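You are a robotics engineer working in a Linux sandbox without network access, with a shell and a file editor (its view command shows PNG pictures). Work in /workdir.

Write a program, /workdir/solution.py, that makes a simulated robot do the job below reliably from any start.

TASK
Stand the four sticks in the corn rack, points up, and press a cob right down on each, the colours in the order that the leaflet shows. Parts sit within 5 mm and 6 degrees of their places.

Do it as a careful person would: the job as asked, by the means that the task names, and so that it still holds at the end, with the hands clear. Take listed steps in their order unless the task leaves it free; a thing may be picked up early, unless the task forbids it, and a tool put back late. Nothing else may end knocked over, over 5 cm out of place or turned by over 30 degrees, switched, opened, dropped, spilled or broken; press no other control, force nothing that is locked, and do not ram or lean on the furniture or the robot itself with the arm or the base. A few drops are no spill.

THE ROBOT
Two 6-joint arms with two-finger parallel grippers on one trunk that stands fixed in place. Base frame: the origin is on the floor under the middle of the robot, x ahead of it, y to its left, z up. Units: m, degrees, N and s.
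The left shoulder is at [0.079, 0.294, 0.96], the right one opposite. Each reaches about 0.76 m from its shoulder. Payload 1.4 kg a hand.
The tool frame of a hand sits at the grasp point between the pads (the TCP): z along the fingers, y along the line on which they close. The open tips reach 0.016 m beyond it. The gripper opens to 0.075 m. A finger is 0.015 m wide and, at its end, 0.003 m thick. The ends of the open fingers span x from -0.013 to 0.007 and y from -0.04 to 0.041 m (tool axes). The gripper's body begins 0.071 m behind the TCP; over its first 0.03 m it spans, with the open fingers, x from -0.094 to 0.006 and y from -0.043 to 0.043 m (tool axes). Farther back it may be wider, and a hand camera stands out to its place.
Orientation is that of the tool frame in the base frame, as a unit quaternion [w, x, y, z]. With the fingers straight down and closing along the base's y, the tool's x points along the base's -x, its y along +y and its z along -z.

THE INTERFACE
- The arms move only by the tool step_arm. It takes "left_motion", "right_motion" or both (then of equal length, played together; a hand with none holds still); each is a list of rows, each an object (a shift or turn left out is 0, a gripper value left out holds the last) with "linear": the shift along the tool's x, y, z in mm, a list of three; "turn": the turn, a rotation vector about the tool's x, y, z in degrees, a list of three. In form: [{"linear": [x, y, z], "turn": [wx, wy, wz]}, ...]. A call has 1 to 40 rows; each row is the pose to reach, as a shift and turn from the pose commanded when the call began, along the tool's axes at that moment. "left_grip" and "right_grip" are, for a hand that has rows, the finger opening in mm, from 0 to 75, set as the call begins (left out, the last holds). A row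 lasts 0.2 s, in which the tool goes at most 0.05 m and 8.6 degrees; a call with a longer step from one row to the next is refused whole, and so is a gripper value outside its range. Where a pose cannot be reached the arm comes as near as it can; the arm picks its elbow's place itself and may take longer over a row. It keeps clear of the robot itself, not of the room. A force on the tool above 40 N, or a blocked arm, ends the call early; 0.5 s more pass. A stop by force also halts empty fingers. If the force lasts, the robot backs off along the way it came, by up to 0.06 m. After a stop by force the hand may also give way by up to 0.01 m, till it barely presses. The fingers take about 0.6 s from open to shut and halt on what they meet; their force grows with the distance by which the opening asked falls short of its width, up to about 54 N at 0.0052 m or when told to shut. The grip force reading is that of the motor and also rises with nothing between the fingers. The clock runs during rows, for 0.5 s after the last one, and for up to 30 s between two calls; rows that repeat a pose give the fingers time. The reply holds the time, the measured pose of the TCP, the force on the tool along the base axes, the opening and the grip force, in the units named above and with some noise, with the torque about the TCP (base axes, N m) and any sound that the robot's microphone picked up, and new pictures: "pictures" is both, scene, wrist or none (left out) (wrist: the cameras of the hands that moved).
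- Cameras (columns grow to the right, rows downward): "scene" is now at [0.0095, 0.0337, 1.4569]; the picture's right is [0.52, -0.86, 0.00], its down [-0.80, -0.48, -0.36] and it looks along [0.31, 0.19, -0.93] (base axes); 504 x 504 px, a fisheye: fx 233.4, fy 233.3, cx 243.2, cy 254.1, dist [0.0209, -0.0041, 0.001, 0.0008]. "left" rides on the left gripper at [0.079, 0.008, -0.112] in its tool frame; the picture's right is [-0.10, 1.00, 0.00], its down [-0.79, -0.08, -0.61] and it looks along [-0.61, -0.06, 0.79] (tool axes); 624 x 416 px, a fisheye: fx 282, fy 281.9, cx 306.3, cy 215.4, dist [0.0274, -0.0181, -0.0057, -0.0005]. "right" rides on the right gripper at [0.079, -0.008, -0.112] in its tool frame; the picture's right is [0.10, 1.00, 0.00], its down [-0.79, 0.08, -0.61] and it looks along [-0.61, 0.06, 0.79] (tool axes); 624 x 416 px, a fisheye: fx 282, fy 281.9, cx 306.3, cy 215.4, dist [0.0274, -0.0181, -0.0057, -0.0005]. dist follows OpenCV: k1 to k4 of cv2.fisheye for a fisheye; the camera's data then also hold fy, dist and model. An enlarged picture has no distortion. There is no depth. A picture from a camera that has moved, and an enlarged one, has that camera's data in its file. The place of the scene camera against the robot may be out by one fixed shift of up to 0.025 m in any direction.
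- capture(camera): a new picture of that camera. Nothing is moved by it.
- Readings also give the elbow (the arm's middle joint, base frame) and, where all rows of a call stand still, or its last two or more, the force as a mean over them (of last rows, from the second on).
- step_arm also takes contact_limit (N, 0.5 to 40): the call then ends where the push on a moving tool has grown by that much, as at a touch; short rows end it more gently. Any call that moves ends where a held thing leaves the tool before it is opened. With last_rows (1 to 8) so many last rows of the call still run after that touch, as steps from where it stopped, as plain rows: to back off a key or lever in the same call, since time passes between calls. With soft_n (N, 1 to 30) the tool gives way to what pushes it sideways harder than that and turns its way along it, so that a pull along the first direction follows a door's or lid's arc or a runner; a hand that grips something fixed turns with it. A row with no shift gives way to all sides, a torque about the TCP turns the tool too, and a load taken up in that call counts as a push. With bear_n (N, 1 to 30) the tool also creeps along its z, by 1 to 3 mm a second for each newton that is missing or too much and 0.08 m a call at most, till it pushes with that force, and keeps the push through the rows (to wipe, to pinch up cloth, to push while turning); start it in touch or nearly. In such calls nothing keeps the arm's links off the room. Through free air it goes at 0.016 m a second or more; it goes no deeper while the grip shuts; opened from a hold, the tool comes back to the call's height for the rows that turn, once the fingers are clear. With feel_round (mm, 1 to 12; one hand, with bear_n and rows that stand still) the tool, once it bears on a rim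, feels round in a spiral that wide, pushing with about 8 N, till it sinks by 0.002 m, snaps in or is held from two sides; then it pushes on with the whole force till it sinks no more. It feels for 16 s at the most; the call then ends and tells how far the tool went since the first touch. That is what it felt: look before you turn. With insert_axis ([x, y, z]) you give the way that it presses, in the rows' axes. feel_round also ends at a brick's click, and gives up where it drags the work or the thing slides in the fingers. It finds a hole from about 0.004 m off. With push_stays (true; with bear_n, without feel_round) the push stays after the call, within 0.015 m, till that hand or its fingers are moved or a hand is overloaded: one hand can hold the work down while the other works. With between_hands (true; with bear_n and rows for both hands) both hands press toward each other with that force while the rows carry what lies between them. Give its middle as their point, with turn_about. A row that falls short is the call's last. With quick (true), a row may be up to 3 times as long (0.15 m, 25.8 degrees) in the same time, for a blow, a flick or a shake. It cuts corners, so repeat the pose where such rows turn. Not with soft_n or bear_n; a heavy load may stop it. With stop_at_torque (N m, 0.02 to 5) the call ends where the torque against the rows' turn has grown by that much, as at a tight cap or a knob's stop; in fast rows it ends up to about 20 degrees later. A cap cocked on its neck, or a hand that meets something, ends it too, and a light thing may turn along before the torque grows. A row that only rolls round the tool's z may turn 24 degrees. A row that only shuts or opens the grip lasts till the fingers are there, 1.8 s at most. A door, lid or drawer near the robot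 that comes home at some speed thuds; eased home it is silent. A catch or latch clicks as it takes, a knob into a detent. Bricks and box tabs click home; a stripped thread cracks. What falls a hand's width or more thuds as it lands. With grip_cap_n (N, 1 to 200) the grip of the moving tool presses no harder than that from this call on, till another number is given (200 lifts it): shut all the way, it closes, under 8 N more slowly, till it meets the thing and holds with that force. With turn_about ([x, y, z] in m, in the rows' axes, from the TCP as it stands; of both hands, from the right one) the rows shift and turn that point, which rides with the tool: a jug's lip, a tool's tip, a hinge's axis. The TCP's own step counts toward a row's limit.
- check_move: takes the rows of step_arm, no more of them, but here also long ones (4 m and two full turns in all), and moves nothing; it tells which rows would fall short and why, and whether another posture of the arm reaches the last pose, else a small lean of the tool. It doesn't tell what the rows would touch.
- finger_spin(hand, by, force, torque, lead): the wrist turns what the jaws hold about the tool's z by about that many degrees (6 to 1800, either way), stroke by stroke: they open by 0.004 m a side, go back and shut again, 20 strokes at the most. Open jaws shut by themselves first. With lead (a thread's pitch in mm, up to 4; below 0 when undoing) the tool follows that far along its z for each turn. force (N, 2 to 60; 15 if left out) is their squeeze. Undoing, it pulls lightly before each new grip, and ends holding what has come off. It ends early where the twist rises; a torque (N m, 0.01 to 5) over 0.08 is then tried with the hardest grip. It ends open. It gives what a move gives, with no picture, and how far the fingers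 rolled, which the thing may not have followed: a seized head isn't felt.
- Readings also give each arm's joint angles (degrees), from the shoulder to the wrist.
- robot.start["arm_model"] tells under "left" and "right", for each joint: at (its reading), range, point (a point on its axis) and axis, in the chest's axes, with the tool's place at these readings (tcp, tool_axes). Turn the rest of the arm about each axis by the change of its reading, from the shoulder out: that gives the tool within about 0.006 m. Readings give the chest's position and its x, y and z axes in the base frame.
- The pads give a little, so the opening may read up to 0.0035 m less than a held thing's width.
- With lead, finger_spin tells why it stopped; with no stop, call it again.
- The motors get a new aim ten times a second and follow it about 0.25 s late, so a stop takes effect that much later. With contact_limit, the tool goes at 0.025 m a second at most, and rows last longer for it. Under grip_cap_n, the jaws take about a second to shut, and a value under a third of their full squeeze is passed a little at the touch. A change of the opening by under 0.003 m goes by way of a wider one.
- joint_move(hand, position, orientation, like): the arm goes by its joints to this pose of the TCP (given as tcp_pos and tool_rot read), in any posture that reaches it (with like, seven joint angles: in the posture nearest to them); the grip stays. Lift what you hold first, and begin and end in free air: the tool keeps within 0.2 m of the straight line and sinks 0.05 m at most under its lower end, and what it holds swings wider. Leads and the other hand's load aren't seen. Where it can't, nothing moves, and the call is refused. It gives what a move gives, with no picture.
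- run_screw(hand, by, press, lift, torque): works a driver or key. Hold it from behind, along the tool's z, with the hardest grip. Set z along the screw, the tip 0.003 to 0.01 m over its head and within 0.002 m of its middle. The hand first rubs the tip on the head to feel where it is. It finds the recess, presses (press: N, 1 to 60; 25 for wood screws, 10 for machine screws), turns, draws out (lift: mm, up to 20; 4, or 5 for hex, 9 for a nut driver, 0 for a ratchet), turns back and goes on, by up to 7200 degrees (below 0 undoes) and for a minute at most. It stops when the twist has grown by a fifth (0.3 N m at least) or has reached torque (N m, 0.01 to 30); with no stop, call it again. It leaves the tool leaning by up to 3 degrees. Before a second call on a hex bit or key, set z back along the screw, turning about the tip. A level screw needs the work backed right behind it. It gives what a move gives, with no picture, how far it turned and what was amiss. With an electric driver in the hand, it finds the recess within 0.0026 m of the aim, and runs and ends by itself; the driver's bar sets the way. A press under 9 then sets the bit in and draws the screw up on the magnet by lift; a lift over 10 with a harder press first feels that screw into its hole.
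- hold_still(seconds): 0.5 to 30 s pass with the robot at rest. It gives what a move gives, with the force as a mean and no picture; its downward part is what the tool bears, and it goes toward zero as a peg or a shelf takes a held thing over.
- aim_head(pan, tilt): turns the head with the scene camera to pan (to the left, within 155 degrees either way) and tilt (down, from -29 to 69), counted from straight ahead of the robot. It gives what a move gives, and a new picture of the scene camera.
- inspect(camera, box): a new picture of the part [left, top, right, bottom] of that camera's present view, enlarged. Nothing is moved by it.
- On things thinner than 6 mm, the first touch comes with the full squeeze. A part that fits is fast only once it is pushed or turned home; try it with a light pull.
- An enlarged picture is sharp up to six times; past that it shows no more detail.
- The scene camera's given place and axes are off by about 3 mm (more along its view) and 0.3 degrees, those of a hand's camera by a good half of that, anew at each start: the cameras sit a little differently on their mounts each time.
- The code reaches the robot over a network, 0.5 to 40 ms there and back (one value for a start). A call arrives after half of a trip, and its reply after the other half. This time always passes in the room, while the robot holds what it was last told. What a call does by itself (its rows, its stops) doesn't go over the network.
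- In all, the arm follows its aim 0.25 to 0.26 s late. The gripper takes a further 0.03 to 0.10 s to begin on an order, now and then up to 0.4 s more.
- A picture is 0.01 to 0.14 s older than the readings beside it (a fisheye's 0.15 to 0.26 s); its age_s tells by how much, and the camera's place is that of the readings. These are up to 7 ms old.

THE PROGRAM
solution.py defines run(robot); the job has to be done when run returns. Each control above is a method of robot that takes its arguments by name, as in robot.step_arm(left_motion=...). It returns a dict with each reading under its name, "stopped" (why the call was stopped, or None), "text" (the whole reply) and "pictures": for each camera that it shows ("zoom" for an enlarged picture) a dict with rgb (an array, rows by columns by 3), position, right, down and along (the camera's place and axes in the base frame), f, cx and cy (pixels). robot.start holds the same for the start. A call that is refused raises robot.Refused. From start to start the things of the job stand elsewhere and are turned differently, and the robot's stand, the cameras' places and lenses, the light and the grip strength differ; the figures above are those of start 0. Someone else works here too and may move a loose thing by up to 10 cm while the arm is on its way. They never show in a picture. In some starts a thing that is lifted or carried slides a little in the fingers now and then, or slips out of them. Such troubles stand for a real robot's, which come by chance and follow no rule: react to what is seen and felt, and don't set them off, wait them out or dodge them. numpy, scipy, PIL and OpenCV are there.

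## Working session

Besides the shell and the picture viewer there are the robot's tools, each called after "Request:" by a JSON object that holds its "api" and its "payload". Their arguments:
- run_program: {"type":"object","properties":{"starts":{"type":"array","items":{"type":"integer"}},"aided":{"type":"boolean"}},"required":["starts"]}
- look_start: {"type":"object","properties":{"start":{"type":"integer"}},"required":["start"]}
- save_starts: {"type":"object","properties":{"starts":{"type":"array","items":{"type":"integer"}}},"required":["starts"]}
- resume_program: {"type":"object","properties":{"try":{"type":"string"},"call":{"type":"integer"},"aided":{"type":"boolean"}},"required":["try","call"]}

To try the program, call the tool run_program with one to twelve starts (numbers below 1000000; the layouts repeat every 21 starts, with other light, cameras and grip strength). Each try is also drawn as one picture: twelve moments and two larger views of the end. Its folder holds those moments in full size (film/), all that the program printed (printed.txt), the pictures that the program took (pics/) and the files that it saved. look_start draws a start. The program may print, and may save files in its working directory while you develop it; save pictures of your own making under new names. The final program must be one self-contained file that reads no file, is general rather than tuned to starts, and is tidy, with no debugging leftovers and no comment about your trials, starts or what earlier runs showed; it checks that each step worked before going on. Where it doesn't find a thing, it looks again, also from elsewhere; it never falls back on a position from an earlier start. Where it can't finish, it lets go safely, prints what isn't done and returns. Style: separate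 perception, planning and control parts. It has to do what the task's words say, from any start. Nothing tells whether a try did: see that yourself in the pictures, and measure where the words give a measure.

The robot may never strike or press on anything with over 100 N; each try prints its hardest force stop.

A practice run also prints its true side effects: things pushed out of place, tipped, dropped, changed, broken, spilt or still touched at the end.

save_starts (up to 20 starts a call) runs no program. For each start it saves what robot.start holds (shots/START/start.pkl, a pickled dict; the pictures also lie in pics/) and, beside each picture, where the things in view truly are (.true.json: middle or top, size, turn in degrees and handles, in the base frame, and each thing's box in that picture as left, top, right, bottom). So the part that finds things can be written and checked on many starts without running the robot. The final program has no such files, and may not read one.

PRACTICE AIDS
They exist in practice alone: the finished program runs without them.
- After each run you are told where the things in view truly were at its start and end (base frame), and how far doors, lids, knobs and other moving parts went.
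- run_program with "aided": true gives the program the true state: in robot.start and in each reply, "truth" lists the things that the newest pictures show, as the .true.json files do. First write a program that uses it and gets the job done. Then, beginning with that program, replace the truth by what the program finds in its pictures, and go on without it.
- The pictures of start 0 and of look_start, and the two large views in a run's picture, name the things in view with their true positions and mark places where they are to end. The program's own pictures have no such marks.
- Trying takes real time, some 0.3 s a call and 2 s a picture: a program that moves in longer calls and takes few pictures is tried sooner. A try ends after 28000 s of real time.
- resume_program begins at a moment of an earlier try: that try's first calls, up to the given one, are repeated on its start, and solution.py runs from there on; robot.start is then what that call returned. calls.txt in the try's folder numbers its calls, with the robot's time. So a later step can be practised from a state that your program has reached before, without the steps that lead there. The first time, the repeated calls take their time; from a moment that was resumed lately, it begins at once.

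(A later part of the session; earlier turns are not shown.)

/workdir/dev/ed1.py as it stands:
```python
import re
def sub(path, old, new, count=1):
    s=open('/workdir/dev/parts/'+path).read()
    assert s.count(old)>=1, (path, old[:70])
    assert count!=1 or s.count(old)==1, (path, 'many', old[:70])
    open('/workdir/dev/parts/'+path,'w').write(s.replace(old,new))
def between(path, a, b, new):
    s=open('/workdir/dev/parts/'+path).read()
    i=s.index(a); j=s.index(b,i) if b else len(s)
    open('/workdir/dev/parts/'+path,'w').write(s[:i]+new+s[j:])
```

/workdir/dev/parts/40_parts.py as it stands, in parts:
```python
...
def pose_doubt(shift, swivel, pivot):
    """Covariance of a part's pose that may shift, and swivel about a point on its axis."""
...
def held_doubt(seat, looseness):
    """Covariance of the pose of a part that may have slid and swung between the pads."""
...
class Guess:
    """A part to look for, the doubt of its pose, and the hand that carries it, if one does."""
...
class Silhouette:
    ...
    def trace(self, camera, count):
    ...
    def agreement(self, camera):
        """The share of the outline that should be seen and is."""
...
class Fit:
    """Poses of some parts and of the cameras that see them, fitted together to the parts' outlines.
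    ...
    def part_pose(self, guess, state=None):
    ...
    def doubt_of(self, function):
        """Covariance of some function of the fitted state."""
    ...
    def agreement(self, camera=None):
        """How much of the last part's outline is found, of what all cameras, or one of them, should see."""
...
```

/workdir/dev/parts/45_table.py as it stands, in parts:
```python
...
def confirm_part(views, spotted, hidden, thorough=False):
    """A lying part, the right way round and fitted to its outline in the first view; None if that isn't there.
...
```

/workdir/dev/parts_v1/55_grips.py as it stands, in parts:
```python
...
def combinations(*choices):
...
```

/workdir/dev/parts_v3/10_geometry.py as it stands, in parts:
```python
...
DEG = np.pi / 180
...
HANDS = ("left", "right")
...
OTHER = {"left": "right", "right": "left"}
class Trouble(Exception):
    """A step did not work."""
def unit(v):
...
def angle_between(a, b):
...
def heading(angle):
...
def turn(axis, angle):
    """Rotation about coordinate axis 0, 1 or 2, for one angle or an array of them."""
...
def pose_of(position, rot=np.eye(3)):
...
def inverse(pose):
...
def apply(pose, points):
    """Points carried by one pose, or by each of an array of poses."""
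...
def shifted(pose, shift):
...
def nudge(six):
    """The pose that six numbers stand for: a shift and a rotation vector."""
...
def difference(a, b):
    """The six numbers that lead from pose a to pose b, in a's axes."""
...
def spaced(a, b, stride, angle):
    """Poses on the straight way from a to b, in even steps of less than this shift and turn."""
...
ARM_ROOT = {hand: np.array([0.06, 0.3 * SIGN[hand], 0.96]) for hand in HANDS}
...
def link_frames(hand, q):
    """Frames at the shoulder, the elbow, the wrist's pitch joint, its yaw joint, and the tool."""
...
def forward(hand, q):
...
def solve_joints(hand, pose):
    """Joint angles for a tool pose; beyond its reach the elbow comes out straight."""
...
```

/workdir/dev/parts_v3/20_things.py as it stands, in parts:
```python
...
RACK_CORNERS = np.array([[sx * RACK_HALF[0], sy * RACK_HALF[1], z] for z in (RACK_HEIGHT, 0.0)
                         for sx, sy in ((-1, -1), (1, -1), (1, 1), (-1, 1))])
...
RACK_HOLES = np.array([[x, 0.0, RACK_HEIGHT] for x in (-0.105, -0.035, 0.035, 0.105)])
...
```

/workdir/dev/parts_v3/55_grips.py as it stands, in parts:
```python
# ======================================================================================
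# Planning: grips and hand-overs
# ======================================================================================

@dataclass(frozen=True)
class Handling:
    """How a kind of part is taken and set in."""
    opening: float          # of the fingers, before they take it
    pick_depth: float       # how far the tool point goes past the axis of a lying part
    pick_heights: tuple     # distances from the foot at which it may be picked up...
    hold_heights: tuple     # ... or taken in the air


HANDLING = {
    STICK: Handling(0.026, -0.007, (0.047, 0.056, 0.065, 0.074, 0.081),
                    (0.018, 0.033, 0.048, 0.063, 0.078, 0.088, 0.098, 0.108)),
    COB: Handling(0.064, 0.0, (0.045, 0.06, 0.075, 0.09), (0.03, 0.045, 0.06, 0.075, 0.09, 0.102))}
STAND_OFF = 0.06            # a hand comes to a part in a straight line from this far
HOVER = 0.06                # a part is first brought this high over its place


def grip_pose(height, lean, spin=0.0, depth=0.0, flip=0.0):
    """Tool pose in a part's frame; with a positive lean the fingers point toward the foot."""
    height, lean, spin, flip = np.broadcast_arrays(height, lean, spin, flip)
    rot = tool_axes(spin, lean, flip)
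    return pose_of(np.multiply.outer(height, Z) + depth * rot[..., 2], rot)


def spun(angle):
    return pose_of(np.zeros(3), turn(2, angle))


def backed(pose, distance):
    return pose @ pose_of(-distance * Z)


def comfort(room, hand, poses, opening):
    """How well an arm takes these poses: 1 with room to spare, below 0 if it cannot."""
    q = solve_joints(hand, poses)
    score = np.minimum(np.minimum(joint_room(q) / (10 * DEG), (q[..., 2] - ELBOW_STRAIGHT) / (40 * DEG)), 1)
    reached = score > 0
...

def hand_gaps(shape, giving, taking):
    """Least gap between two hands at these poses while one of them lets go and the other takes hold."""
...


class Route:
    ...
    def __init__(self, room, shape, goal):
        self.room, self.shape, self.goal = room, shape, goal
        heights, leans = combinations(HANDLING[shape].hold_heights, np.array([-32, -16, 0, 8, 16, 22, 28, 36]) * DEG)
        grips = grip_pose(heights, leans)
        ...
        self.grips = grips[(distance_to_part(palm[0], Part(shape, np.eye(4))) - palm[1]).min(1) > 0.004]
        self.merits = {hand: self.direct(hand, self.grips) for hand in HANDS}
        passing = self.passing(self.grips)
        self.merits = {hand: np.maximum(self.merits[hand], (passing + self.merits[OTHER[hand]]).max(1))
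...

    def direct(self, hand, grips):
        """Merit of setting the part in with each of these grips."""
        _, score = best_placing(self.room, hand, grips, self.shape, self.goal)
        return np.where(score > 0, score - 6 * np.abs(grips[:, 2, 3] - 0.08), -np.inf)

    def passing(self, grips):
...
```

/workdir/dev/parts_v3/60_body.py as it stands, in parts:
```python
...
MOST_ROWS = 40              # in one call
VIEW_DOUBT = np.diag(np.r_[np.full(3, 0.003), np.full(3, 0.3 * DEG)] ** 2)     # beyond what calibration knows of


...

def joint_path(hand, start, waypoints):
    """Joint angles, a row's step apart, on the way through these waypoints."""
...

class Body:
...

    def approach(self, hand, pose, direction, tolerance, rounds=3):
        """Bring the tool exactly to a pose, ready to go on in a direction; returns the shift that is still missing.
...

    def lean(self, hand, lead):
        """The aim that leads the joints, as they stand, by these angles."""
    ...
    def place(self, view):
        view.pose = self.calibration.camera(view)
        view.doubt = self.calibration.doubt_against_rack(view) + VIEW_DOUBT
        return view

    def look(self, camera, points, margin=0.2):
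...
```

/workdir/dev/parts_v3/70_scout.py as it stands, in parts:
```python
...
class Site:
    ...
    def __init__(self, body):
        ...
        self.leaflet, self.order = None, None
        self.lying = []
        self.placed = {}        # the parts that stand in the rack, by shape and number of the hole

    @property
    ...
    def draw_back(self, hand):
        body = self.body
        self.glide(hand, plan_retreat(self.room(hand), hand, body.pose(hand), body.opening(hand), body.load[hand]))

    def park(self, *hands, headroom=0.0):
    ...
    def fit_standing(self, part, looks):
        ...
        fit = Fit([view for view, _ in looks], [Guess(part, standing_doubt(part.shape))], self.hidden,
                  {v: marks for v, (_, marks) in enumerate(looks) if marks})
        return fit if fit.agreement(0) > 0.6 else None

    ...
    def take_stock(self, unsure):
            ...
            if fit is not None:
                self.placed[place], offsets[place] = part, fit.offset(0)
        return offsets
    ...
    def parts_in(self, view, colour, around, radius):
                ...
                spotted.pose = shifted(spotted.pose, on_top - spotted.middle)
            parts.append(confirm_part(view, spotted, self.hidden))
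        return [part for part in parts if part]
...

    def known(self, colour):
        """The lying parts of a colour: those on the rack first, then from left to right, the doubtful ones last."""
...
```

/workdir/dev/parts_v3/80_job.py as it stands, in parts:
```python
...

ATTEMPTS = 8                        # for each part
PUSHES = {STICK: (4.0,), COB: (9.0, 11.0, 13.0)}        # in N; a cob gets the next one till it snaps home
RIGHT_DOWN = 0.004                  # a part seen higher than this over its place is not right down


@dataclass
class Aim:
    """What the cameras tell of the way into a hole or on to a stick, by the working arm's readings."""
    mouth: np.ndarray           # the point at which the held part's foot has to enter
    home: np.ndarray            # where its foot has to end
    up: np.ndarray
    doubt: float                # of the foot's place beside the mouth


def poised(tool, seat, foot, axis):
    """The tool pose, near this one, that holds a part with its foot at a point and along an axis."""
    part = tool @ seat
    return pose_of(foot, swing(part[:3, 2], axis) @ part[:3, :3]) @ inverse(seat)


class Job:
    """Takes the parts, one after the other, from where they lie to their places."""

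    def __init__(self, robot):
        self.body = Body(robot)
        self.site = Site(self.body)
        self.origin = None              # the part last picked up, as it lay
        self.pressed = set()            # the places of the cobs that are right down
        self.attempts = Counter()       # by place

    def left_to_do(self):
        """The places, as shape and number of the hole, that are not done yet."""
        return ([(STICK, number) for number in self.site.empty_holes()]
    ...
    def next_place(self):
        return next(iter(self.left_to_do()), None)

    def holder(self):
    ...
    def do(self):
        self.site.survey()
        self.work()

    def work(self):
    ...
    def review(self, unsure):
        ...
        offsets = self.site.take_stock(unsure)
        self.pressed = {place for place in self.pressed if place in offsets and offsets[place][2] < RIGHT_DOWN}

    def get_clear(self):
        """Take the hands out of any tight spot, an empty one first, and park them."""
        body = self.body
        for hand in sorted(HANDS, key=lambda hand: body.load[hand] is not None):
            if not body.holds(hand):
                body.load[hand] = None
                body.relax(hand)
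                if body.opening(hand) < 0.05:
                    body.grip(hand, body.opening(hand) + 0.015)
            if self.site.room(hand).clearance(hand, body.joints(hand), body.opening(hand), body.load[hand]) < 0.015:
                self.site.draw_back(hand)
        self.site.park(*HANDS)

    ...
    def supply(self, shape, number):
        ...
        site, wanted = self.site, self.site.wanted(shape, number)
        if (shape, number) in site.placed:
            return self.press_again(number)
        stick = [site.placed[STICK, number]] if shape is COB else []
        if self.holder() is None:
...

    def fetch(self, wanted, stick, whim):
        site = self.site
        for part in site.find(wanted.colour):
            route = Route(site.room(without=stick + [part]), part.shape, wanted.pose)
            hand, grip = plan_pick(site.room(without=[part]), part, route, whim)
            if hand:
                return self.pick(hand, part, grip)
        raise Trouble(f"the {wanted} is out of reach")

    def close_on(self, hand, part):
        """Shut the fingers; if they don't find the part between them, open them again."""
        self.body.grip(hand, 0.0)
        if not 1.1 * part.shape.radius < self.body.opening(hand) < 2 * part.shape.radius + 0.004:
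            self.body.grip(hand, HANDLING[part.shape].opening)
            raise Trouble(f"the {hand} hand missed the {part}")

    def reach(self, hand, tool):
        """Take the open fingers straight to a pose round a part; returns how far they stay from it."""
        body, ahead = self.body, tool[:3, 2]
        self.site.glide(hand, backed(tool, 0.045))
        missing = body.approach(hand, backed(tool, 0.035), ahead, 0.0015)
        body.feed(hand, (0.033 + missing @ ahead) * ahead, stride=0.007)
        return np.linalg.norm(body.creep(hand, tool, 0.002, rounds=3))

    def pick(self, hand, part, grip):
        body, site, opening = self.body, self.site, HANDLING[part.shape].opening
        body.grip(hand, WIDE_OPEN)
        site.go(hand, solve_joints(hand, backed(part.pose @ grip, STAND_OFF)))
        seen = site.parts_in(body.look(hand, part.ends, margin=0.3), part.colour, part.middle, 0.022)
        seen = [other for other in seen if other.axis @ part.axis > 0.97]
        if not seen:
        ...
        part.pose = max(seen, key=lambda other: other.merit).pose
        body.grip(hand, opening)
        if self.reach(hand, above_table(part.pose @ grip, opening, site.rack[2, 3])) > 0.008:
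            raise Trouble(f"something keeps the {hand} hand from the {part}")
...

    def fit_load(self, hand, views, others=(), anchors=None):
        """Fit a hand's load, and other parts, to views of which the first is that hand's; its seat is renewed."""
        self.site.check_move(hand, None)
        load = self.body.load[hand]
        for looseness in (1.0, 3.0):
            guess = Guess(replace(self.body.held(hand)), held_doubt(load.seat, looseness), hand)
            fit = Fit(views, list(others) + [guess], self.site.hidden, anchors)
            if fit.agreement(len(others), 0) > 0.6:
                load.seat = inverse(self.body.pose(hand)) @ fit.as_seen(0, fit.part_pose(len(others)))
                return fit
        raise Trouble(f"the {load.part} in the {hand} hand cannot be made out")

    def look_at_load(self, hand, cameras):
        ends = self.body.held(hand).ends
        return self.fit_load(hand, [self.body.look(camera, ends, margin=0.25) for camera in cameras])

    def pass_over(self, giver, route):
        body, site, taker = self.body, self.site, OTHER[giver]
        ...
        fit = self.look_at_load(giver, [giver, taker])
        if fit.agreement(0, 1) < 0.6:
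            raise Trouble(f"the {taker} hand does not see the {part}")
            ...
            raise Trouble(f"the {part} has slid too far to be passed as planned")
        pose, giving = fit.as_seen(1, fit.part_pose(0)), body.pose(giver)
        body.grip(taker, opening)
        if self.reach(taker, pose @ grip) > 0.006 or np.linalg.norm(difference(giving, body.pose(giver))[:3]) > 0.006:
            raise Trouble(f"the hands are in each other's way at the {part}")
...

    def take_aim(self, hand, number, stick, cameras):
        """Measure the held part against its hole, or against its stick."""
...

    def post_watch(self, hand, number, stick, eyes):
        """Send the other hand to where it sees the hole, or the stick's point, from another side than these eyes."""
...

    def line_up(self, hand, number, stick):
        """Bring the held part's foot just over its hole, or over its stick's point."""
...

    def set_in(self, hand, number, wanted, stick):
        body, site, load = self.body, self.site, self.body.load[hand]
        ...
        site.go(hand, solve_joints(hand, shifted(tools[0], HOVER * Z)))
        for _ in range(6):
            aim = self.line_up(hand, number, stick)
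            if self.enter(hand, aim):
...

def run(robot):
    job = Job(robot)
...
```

```bash
cd /workdir/dev; cat > e2.py <<'E'
from ed1 import *
# ---------------- body
P='60_body.py'
sub(P,'''VIEW_DOUBT = np.diag(np.r_[np.full(3, 0.003), np.full(3, 0.3 * DEG)] ** 2)     # beyond what calibration knows of
''','''SHOULDER_JERK = 0.003       # by so much the shoulder's stick and slip scatters the place where the tool stops

# Covariance of a camera's pose, beyond what the calibration knows of.
HAND_VIEW_DOUBT = np.diag(np.repeat([0.003, 0.3 * DEG], 3) ** 2)
SCENE_VIEW_DOUBT = np.diag(np.repeat([0.0015, 0.05 * DEG], 3) ** 2)
''')
sub(P,'''def joint_path(''','''def shoulder_swing(hand, pose, point):
    """How a point of the tool's frame moves, for each radian, when only the shoulder lowers the arm."""
    shoulder = link_frames(hand, solve_joints(hand, pose))[0]
    return np.cross(shoulder[:3, 1], apply(pose, point) - shoulder[:3, 3])


def joint_path(''')
between(P,'    def approach(','    def lean(','''    def approach(self, hand, pose, direction, tolerance, point=np.zeros(3), rounds=3):
        """Bring a point of the tool's frame exactly to where it is at a pose, ready to go on in a direction.

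        Each round backs the joints off and brings them in from the same side, so their friction stays the same.
        """
        q = self.as_read(hand, solve_joints(hand, pose))
        onward = solve_joints(hand, shifted(pose, 0.01 * direction)) - solve_joints(hand, pose)
        way = np.where(onward + 0.1 * DEG * self.way[hand] < 0, -1.0, 1.0)
        run_up = inverse(forward(hand, q)) @ forward(hand, q - way * (2 * FRICTION_LAG + 0.2 * DEG))
        centre, swung = pose_of(point), unit(shoulder_swing(hand, pose, point)) @ pose[:3, :3]
        for _ in range(rounds):
            miss, twist = np.split(difference(self.pose(hand) @ centre, pose @ centre), 2)
            sag = swung * (swung @ miss)
            excess = np.linalg.norm([miss - sag, sag, twist], axis=1) / [tolerance, SHOULDER_JERK, 0.8 * DEG]
            if not np.array_equal(way, self.way[hand]) or np.linalg.norm(miss) > 0.02:
                self.way[hand] = way
                aim = forward(hand, q + self.lead(hand, q))
            elif excess.max() > 1:
                gains = np.clip(np.linalg.norm([miss - sag, sag, twist], axis=1) / [0.0012, 0.005, DEG], 0.5, 1)
                step = np.r_[gains[0] * (miss - sag) + gains[1] * sag, gains[2] * twist]
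                aim = self.aim[hand] @ centre @ nudge(step) @ inverse(centre)
            else:
                break
            if np.linalg.norm(difference(forward(hand, q), aim)[:3]) > LONGEST_LEAD:
                break
            start = shifted(aim @ run_up, -0.004 * direction)
            if self.play(hand, [*spaced(self.aim[hand], start, 0.02, 5 * DEG), *between(start, aim, RUN_UP)]):
                break

    def feed(self, hand, shift, stride=0.004):
        """Shift the aim, keeping its lead."""
        aims = list(spaced(self.aim[hand], shifted(self.aim[hand], shift), stride, DEG))
        self.play(hand, aims + aims[-1:])

    def dip(self, hand, point, depth):
        """Lower a point of the tool's frame by the shoulder alone, so that no other joint can take it off its way."""
        shoulder = link_frames(hand, self.read_joints(hand))[0]
        angle = -depth / shoulder_swing(hand, self.pose(hand), point)[2]
        swings = pose_of(np.zeros(3), turn(1, np.linspace(0, angle, int(depth / 0.0015) + 2)[1:]))
        self.play(hand, shoulder @ swings @ inverse(shoulder) @ self.aim[hand])

''')
sub(P,'''        view.doubt = self.calibration.doubt_against_rack(view) + VIEW_DOUBT
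''','''        view.doubt = self.calibration.doubt_against_rack(view)
        view.doubt += SCENE_VIEW_DOUBT if view.camera == "scene" else HAND_VIEW_DOUBT
''')

# ---------------- grips
P='55_grips.py'
sub(P,'''        """Merit of setting the part in with each of these grips."""
        _, score = best_placing(self.room, hand, grips, self.shape, self.goal)
        return np.where(score > 0, score - 6 * np.abs(grips[:, 2, 3] - 0.08), -np.inf)
''','''        """Merit of setting the part in with each of these grips; the hand's camera had better see below its foot."""
        _, score = best_placing(self.room, hand, grips, self.shape, self.goal)
        below = apply(inverse(grips), -0.016 * Z) - CAMERA_SEAT[hand]
        blind = np.clip(np.arctan2(below[:, 0], below[:, 2]) / (4 * DEG) - 0.6, 0, 1)
        return np.where(score > 0, score - 6 * np.abs(grips[:, 2, 3] - 0.08) - 0.25 * blind, -np.inf)
''')
sub(P,'''        self.merits = {hand: self.direct(hand, self.grips) for hand in HANDS}
        passing''','''        self.merits = {hand: self.direct(hand, self.grips) for hand in HANDS}
        passing''')
between(P,'''        heights, leans = combinations(HANDLING[shape].hold_heights''','''        self.merits = {hand: self.direct''','''        self.grips = standard_grips(shape)
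''')
sub(P,'''def hand_gaps(''','''def standard_grips(shape):
    """The grips with which a part is taken in the air or where it stands."""
    heights, leans = combinations(HANDLING[shape].hold_heights, np.array([-32, -16, 0, 8, 16, 22, 28, 36]) * DEG)
    grips = grip_pose(heights, leans)
    palm = carried(grips, PALM_BALLS)
    return grips[(distance_to_part(palm[0], Part(shape, np.eye(4))) - palm[1]).min(1) > 0.004]


def plan_hold(room, part):
    """The hand and the tool pose that best hold a part where it stands, with a score."""
    grips, options = standard_grips(part.shape), []
    for hand in HANDS:
        tools, scores = best_placing(room, hand, grips, part.shape, part.pose)
        best = np.argmax(scores - 2 * np.abs(grips[:, 2, 3] - 0.07))
        options.append((hand, tools[best], scores[best]))
    return max(options, key=lambda option: option[2])


def hand_gaps(''')
open('/workdir/dev/parts/55_grips.py','a').write('''# ======================================================================================
# Planning: drawing the rack nearer
# ======================================================================================

EASY_REACH = 0.72           # a hole that is no farther from an arm's root is always within its reach
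RACK_LEEWAY = (0.044, 22 * DEG)     # how far the rack may be shifted and turned from where it stood
RACK_GYRATION = 0.125       # mean distance from the rack's middle at which the table's friction acts


def stretches(rack):
    """How far each hole is from the nearer arm."""
    holes = apply(rack, RACK_HOLES)
    return np.min([np.linalg.norm((holes - ARM_ROOT[hand])[..., :2], axis=-1) for hand in HANDS], 0)


def towed(rack, number, shifts, steps=10):
    """Where the rack slides to when a stick in one of its holes is moved by each of these shifts."""
    lever = RACK_HOLES[number][0]
    for _ in range(steps):
        step = (shifts[:, None] @ rack[..., :3, :3])[:, 0] / steps
        spin = lever * step[:, 1] / (RACK_GYRATION ** 2 + lever ** 2)
        rack = rack @ pose_of(step - np.outer(spin * lever, Y), turn(2, spin))
    return rack


def plan_tow(room, rack, home, handles):
    """One of these holes, and the shift of a stick in it, that best brings the farthest hole nearer; or None."""
    x, y = combinations(*[np.arange(-0.08, 0.081, 0.005)] * 2)
    shifts = np.c_[x, y, np.zeros_like(x)]
    rim = np.linspace(RACK_CORNERS[4:], np.roll(RACK_CORNERS[4:], 1, 0), 12).reshape(-1, 3) + 0.02 * Z

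    def gaps(racks):
        points = apply(racks, rim)
        distances = [distance_to_part(points, part) for part in room.parts]
        return np.min(distances + [distance_to_box(points, *box) for box in room.boxes[1:]], 0).min(-1)

    best = (stretches(rack).max() - 0.005, None)
    for number in handles:
        racks = towed(rack, number, shifts)
        moved = difference(home, racks)
        allowed = ((np.linalg.norm(moved[:, :3], axis=1) < RACK_LEEWAY[0]) & (np.abs(moved[:, 5]) < RACK_LEEWAY[1])
                   & (gaps(racks) >= min(gaps(rack), 0.02)))
        cost = np.where(allowed, np.maximum(stretches(racks).max(1), EASY_REACH), np.inf)
        cost += 0.03 * np.linalg.norm(shifts, axis=1) + 0.01 * stretches(rack)[number] - 0.006
        if cost.min() < best[0]:
            best = (cost.min(), (number, shifts[cost.argmin()]))
    return best[1]


''')

# ---------------- scout
P='70_scout.py'
sub(P,'''        self.lying = []
        self.placed = {}''','''        self.lying = []
        self.missed = []        # the points at which a hand did not find what seemed to lie there
        self.placed = {}''')
sub(P,'''        body = self.body
        self.glide(hand, plan_retreat(self.room(hand), hand, body.pose(hand), body.opening(hand), body.load[hand]))
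''','''        """Take a hand a little way out of a tight spot; most of that way will do."""
        body = self.body
        goal = plan_retreat(self.room(hand), hand, body.pose(hand), body.opening(hand), body.load[hand])
        stopped = body.glide(hand, goal)
        self.check_move(hand, np.linalg.norm(difference(body.pose(hand), goal)[:3]) > 0.035 and stopped)
''')
sub(P,'''                  {v: marks for v, (_, marks) in enumerate(looks) if marks})
        return fit if fit.agreement(0) > 0.6 else None''','''                  {view: marks for view, marks in looks if marks})
        return fit if max(fit.agreement(view.camera) for view in fit.views) > 0.6 else None''')
sub(P,'''part, fit.offset(0)''','''part, replace(part, pose=fit.pose()).middle - part.middle''')
sub(P,'''confirm_part(view, spotted, self.hidden)''','''confirm_part([view], spotted, self.hidden)''')
between(P,'    def known(',None,'''    def look_again(self, part, hand):
        """Fit a lying part anew from close by; returns how far its ends are from where they seemed to be."""
        views = [self.body.look(camera, part.ends, margin=0.3) for camera in (hand, "scene")]
        seen = confirm_part(views, part, self.hidden, thorough=True)
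        if seen is None:
            self.missed.append(part.middle)
            raise Trouble(f"the {part} is not where it was")
        error, part.pose = np.linalg.norm(seen.ends - part.ends, axis=1).max(), seen.pose
        self.lying = [other for other in self.lying
                      if other is part or distance_to_part(other.middle, part) > 0.004]
        return error

    def misses(self, part):
        return sum(np.linalg.norm(point - part.middle) < 0.015 for point in self.missed)

    def known(self, colour):
        """The lying parts of a colour: those on the rack first, then from left to right, the doubtful ones last."""
        best = sorted((part for part in self.lying if part.colour == colour),
                      key=lambda part: self.misses(part) // 2 - part.merit)
        best = best[:len(self.empty_holes()) if colour == "wood" else 1]
        return sorted(best, key=lambda part: (self.misses(part), part.merit < 0.75 * best[0].merit,
                                              part.middle[2] < self.hole(0)[2], -part.middle[1]))

    def find(self, colour):
        """The lying parts of a colour, freshly seen."""
        def any_likely():
            return any(self.misses(part) < 2 for part in self.known(colour))

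        if self.known(colour):
            self.search_near(self.known(colour)[0].middle)
        if not any_likely():
            any(any_likely() for _ in self.searches())
        self.park(*HANDS)
        if not self.known(colour):
            raise Trouble(f"no {name_of(colour)} is in sight")
        return self.known(colour)


''')

# ---------------- job
P='80_job.py'
between(P,'ATTEMPTS = 8','def poised(','''ATTEMPTS = 8                # for each part
RIGHT_DOWN = 0.004          # a part seen higher than this over its place is not right down


@dataclass(frozen=True)
class Entry:
    """How a kind of part is set in."""
    tolerance: float        # of its foot's way into the mouth
    doubt: float            # with which the cameras may tell that way
    pushes: tuple           # in N; it gets the next one till it snaps home


ENTRY = {STICK: Entry(0.0005, 0.0007, (4.0,)), COB: Entry(0.0014, 0.0025, (9.0, 11.0, 13.0))}
POISE = 0.007               # a part is lined up with its foot so high over the mouth


@dataclass
class Aim:
    """What the cameras tell of the way into a hole or on to a stick, by the working arm's readings."""
    mouth: np.ndarray           # the point at which the held part's foot has to enter
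    home: np.ndarray            # where its foot has to end
    up: np.ndarray
    doubt: float                # of the foot's place beside the mouth


''')
sub(P,'''        self.attempts = Counter()       # by place
''','''        self.attempts = Counter()       # by place
        self.rack_home = None           # where the rack stood before it was drawn nearer
        self.tow = None                 # the hole by which, and the shift by which, it has to be drawn nearer
''')
sub(P,'''        return next(iter(self.left_to_do()), None)
''','''        if self.tow and self.tow[0] in self.site.empty_holes():
            return STICK, self.tow[0]
        return next(iter(self.left_to_do()), None)
''')
sub(P,'''        self.site.survey()
        self.work()''','''        self.site.survey()
        self.review(None)
        self.work()''')
sub(P,'''offsets[place][2] < RIGHT_DOWN}
''','''offsets[place][2] < RIGHT_DOWN}
        self.tow = self.needed_tow()

    def needed_tow(self):
        """How to draw the rack nearer, if a place that is left to do is out of reach."""
        site = self.site
        room, stretch = site.room(without=list(site.placed.values())), stretches(site.rack)
        if all(stretch[number] < EASY_REACH or plan_hold(room, site.wanted(shape, number))[2] > 0.1
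               for shape, number in self.left_to_do()):
            return None
        self.rack_home = site.rack if self.rack_home is None else self.rack_home
        handles = [number for number in HOLE_NUMBERS if stretch[number] < EASY_REACH and (COB, number) not in site.placed]
        return plan_tow(room, site.rack, self.rack_home, handles)
''')
sub(P,'''        if (shape, number) in site.placed:
            return self.press_again(number)
''','''        if self.tow and (STICK, self.tow[0]) in site.placed:
            return self.draw_rack(*self.tow)
        if (shape, number) in site.placed:
            return self.press_again(number)
''')
between(P,'    def fetch(','    def close_on(','''    def fetch(self, wanted, stick, whim):
        for part in self.site.find(wanted.colour):
            hand, grip = self.home_in(part, wanted, stick, whim)
            if hand:
                return self.pick(hand, part, grip)
        raise Trouble(f"the {wanted} is out of reach")

    def home_in(self, part, wanted, stick, whim):
        """Bring a hand before a lying part, till its camera finds it as thought; returns the hand and its grip."""
        site = self.site
        for _ in range(3):
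            route = Route(site.room(without=stick + [part]), part.shape, wanted.pose)
            hand, grip = plan_pick(site.room(without=[part]), part, route, whim)
            if hand is None:
                return None, None
            site.park(OTHER[hand])
            self.body.grip(hand, WIDE_OPEN)
            site.go(hand, solve_joints(hand, backed(part.pose @ grip, STAND_OFF)))
            if site.look_again(part, hand) < 0.02:
                return hand, grip
        raise Trouble(f"it is not clear how the {part} lies")

''')
between(P,'    def reach(','''        body.grip(hand, opening)
        if self.reach(hand, above''','''    def reach(self, hand, tool):
        """Take the open fingers straight to a pose round a part; returns how far they stay from it."""
        body, ahead = self.body, tool[:3, 2]
        self.site.glide(hand, backed(tool, 0.045))
        body.approach(hand, backed(tool, 0.035), ahead, 0.0015)
        for longest in (0.045, 0.008):
            missing = (tool[:3, 3] - body.pose(hand)[:3, 3]) @ ahead
            if missing > 0.002:
                body.feed(hand, min(missing - 0.0005, longest) * ahead, stride=0.007)
        return np.linalg.norm(tool[:3, 3] - body.pose(hand)[:3, 3])

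    def pick(self, hand, part, grip):
        body, site, opening = self.body, self.site, HANDLING[part.shape].opening
''')
between(P,'    def fit_load(','    def look_at_load(','''    def fit_load(self, hand, views, others=(), anchors=None):
        """Fit other parts, and a hand's load, to views of which one is that hand's; the load's seat is renewed."""
        self.site.check_move(hand, None)
        load, fits = self.body.load[hand], []
        for looseness, order in ((1.0, views), (3.0, views[::-1]), (5.0, views)):
            guess = Guess(replace(self.body.held(hand)), held_doubt(load.seat, looseness), hand)
            fits.append(Fit(order, [*others, guess], self.site.hidden, anchors))
            if fits[-1].agreement() > 0.82:
                break
        fit = max(fits, key=lambda fit: fit.agreement() + 0.06 * (fit is fits[0]))
        if fit.agreement() > 0.6:
            load.seat = inverse(self.body.pose(hand)) @ fit.pose(hand)
        elif len(views) > 1:
            raise Trouble(f"the {load.part} in the {hand} hand cannot be made out")
        return fit

''')
sub(P,'''fit.agreement(0, 1) < 0.6''','''fit.agreement(taker) < 0.6''')
sub(P,'''fit.as_seen(1, fit.part_pose(0)), body''','''fit.pose(taker), body''')
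sub(P,'''if self.reach(taker, pose @ grip) > 0.006 or''','''if self.reach(taker, pose @ grip) > 0.007 or''')
between(P,'    def take_aim(','    def post_watch(','''    def take_aim(self, hand, number, stick, cameras, jolted):
        """Measure the held part against its hole, or against its stick, which leans more once it has been jolted."""
        body, site = self.body, self.site
        part, hole = body.held(hand), site.hole(number)
        sought = np.r_[part.ends, [hole + 0.02 * Z * (1 if stick else -1)]]
        views = [body.look(camera, sought, margin=0.12) for camera in cameras]
        others = [Guess(other, pose_doubt(0.0007, (1.5 if jolted else 0.6) * DEG, -STICK.seat / 2)) for other in stick]
        anchors = {view: marks for view in views if not stick and (marks := find_hole(view, hole))}
        fit = self.fit_load(hand, views, others, anchors)

        def mouth(state=None):
            return apply(fit.part_pose(others[0], state), STICK.length * Z) if stick else hole

        home = apply(fit.part_pose(others[0]), -STICK.seat / 2 * Z) - STICK.seat / 2 * Z if stick else hole
        doubt = fit.doubt_of(lambda state: (fit.part_pose(fit.guesses[-1], state)[:3, 3] - mouth(state))[:2])
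        frame = fit.frame(hand)
        return Aim(apply(frame, mouth()), apply(frame, home + part.shape.seat * Z), frame[:3, 2],
                   np.sqrt(np.trace(doubt)))

''')
between(P,'    def line_up(','    def set_in(','''    def line_up(self, hand, number, stick, failures):
        """Bring the held part's foot just over the mouth, on the line along which the shoulder will lower it."""
        body, load = self.body, self.body.load[hand]
        entry = ENTRY[load.part.shape]
        stray = (failures > 1) * 1.5 * entry.tolerance * heading(np.float64(2.4 * failures))
        cameras = [hand, OTHER[hand]] + ["scene"] * bool(stick)
        eyes = [apply(body.pose(hand), CAMERA_SEAT[hand])]
        self.post_watch(hand, number, stick, eyes)
        self.site.check_rack()
        for look in range(10):
            aim = self.take_aim(hand, number, stick, cameras, failures > 0)
            part, target = body.held(hand), aim.mouth + stray - 0.0005 * aim.up
            way = shoulder_swing(hand, body.pose(hand), load.seat[:3, 3])
            height = (part.at(0) - target) @ aim.up
            aside = np.linalg.norm(part.at(0) - height * way / (way @ aim.up) - target)
            sure = aim.doubt < entry.doubt * (2.2 if len(eyes) > 2 else 1.0)
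            if (look and sure and aside < entry.tolerance * (1 + look / 4) and 0.001 < height < POISE + 0.005
                    and angle_between(part.axis, aim.up) < 2 * DEG):
                return aim
            if look and not sure:
                if "scene" in cameras:
                    eyes.append(apply(body.pose(OTHER[hand]), CAMERA_SEAT[OTHER[hand]]))
                    self.post_watch(hand, number, stick, eyes)
                cameras = [hand, OTHER[hand], "scene"]
            over = target + (POISE + 0.003 * (not sure)) * way / (way @ aim.up)
            body.approach(hand, poised(body.pose(hand), load.seat, over, aim.up), -aim.up, 0.7 * entry.tolerance,
                          load.seat[:3, 3], rounds=4)
        raise Trouble(f"the {load.part} cannot be lined up")

    def enter(self, hand, aim):
        """Lower the part's foot into the mouth; if it lands beside it, lift it again."""
        body, seat, over = self.body, self.body.load[hand].seat, self.body.pose(hand)
        body.dip(hand, seat[:3, 3], (body.held(hand).at(0) - aim.mouth) @ aim.up + 0.003)
        body.feed(hand, -0.012 * aim.up, stride=0.002)
        self.site.check_move(hand, None)
        entered = (aim.mouth - body.held(hand).at(0)) @ aim.up > 0.0075
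        if not entered:
            self.site.glide(hand, shifted(over, 0.005 * aim.up), stride=0.01)
        return entered

    def press(self, hand):
        """Push the held part down; returns whether it was heard to snap home."""
        body, load, snaps = self.body, self.body.load[hand], self.body.snaps
        for force in ENTRY[load.part.shape].pushes:
            if body.snaps == snaps:
                body.push(hand, -force * Z, load.seat[:3, 3])
        return body.snaps > snaps

    def let_go(self, hand):
        shape, self.body.load[hand] = self.body.load[hand].part.shape, None
        self.body.grip(hand, HANDLING[shape].opening)
        self.site.draw_back(hand)

''')
between(P,'''        for _ in range(6):
            aim = self.line_up''','def run(','''        for failures in range(6):
            aim = self.line_up(hand, number, stick, failures)
            if self.enter(hand, aim):
                break
        else:
            raise Trouble(f"the {wanted} does not go in")
        home = poised(body.pose(hand), load.seat, aim.home, aim.up)
        body.feed(hand, home[:3, 3] - body.pose(hand)[:3, 3])
        snapped = self.press(hand)
        if not snapped and (body.held(hand).at(0) - aim.home) @ aim.up > 0.006:
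            site.glide(hand, shifted(home, 0.052 * aim.up), stride=0.008)
            raise Trouble(f"the {wanted} does not go right down")
        site.placed[wanted.shape, number] = wanted
        if stick and snapped:
            self.pressed.add((COB, number))
        self.let_go(hand)

    # ---- parts that stand in the rack

    def take_hold(self, shape, number):
        """Close a hand on a part that stands in the rack; returns that hand."""
        body, site = self.body, self.site
        if self.holder():
            self.lay_down(self.holder())
        part = site.placed[shape, number]
        hand, tool, score = plan_hold(site.room(without=[part, site.placed[STICK, number]]), part)
        if score <= 0:
            raise Trouble(f"the {part} is out of reach")
        body.grip(hand, WIDE_OPEN)
        site.go(hand, solve_joints(hand, backed(tool, STAND_OFF)))
        fit = site.fit_standing(part, [site.look_at_rack(hand), site.look_at_rack("scene")])
        if fit is None:
            raise Trouble(f"the {part} is not seen in the rack")
        seen = fit.pose(hand)
        body.grip(hand, HANDLING[shape].opening)
        if self.reach(hand, seen @ inverse(part.pose) @ tool) > 0.008:
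            raise Trouble(f"something keeps the {hand} hand from the {part}")
        self.close_on(hand, part)
        body.load[hand] = Load(replace(part), inverse(body.pose(hand)) @ seen)
        return hand

    def press_again(self, number):
        """Press down a cob that is on its stick already."""
        hand = self.take_hold(COB, number)
        self.press(hand)
        self.pressed.add((COB, number))
        self.let_go(hand)

    def draw_rack(self, number, shift):
        """Slide the rack by one of its sticks."""
        body, hand = self.body, self.take_hold(STICK, number)
        goal = body.pose(hand)[:3, 3] + shift
        for _ in range(3):
            missing = goal - body.pose(hand)[:3, 3]
            lead = np.linalg.norm(difference(body.read_pose(hand), body.aim[hand])[:3])
            if np.linalg.norm(missing) > 0.003 and lead < LONGEST_LEAD:
                body.feed(hand, missing, stride=0.003)
        self.press(hand)
        self.let_go(hand)


''')
E
python3 e2.py && tail -5 parts/55_grips.py | cat -A | tail -4; ./build.sh; awk 'length>120{print FILENAME": "FNR": "length}' parts/*.py
```

```text
            best = (cost.min(), (number, shifts[cost.argmin()]))$
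    return best[1]$
$
$
2602 ../solution.py
parts/30_view.py: 185: 121
parts/40_parts.py: 63: 126
parts/40_parts.py: 84: 125
parts/45_table.py: 50: 125
parts/45_table.py: 96: 121
parts/45_table.py: 129: 126
parts/55_grips.py: 184: 121
parts/60_body.py: 244: 121
parts/80_job.py: 97: 122
parts/80_job.py: 353: 121
```

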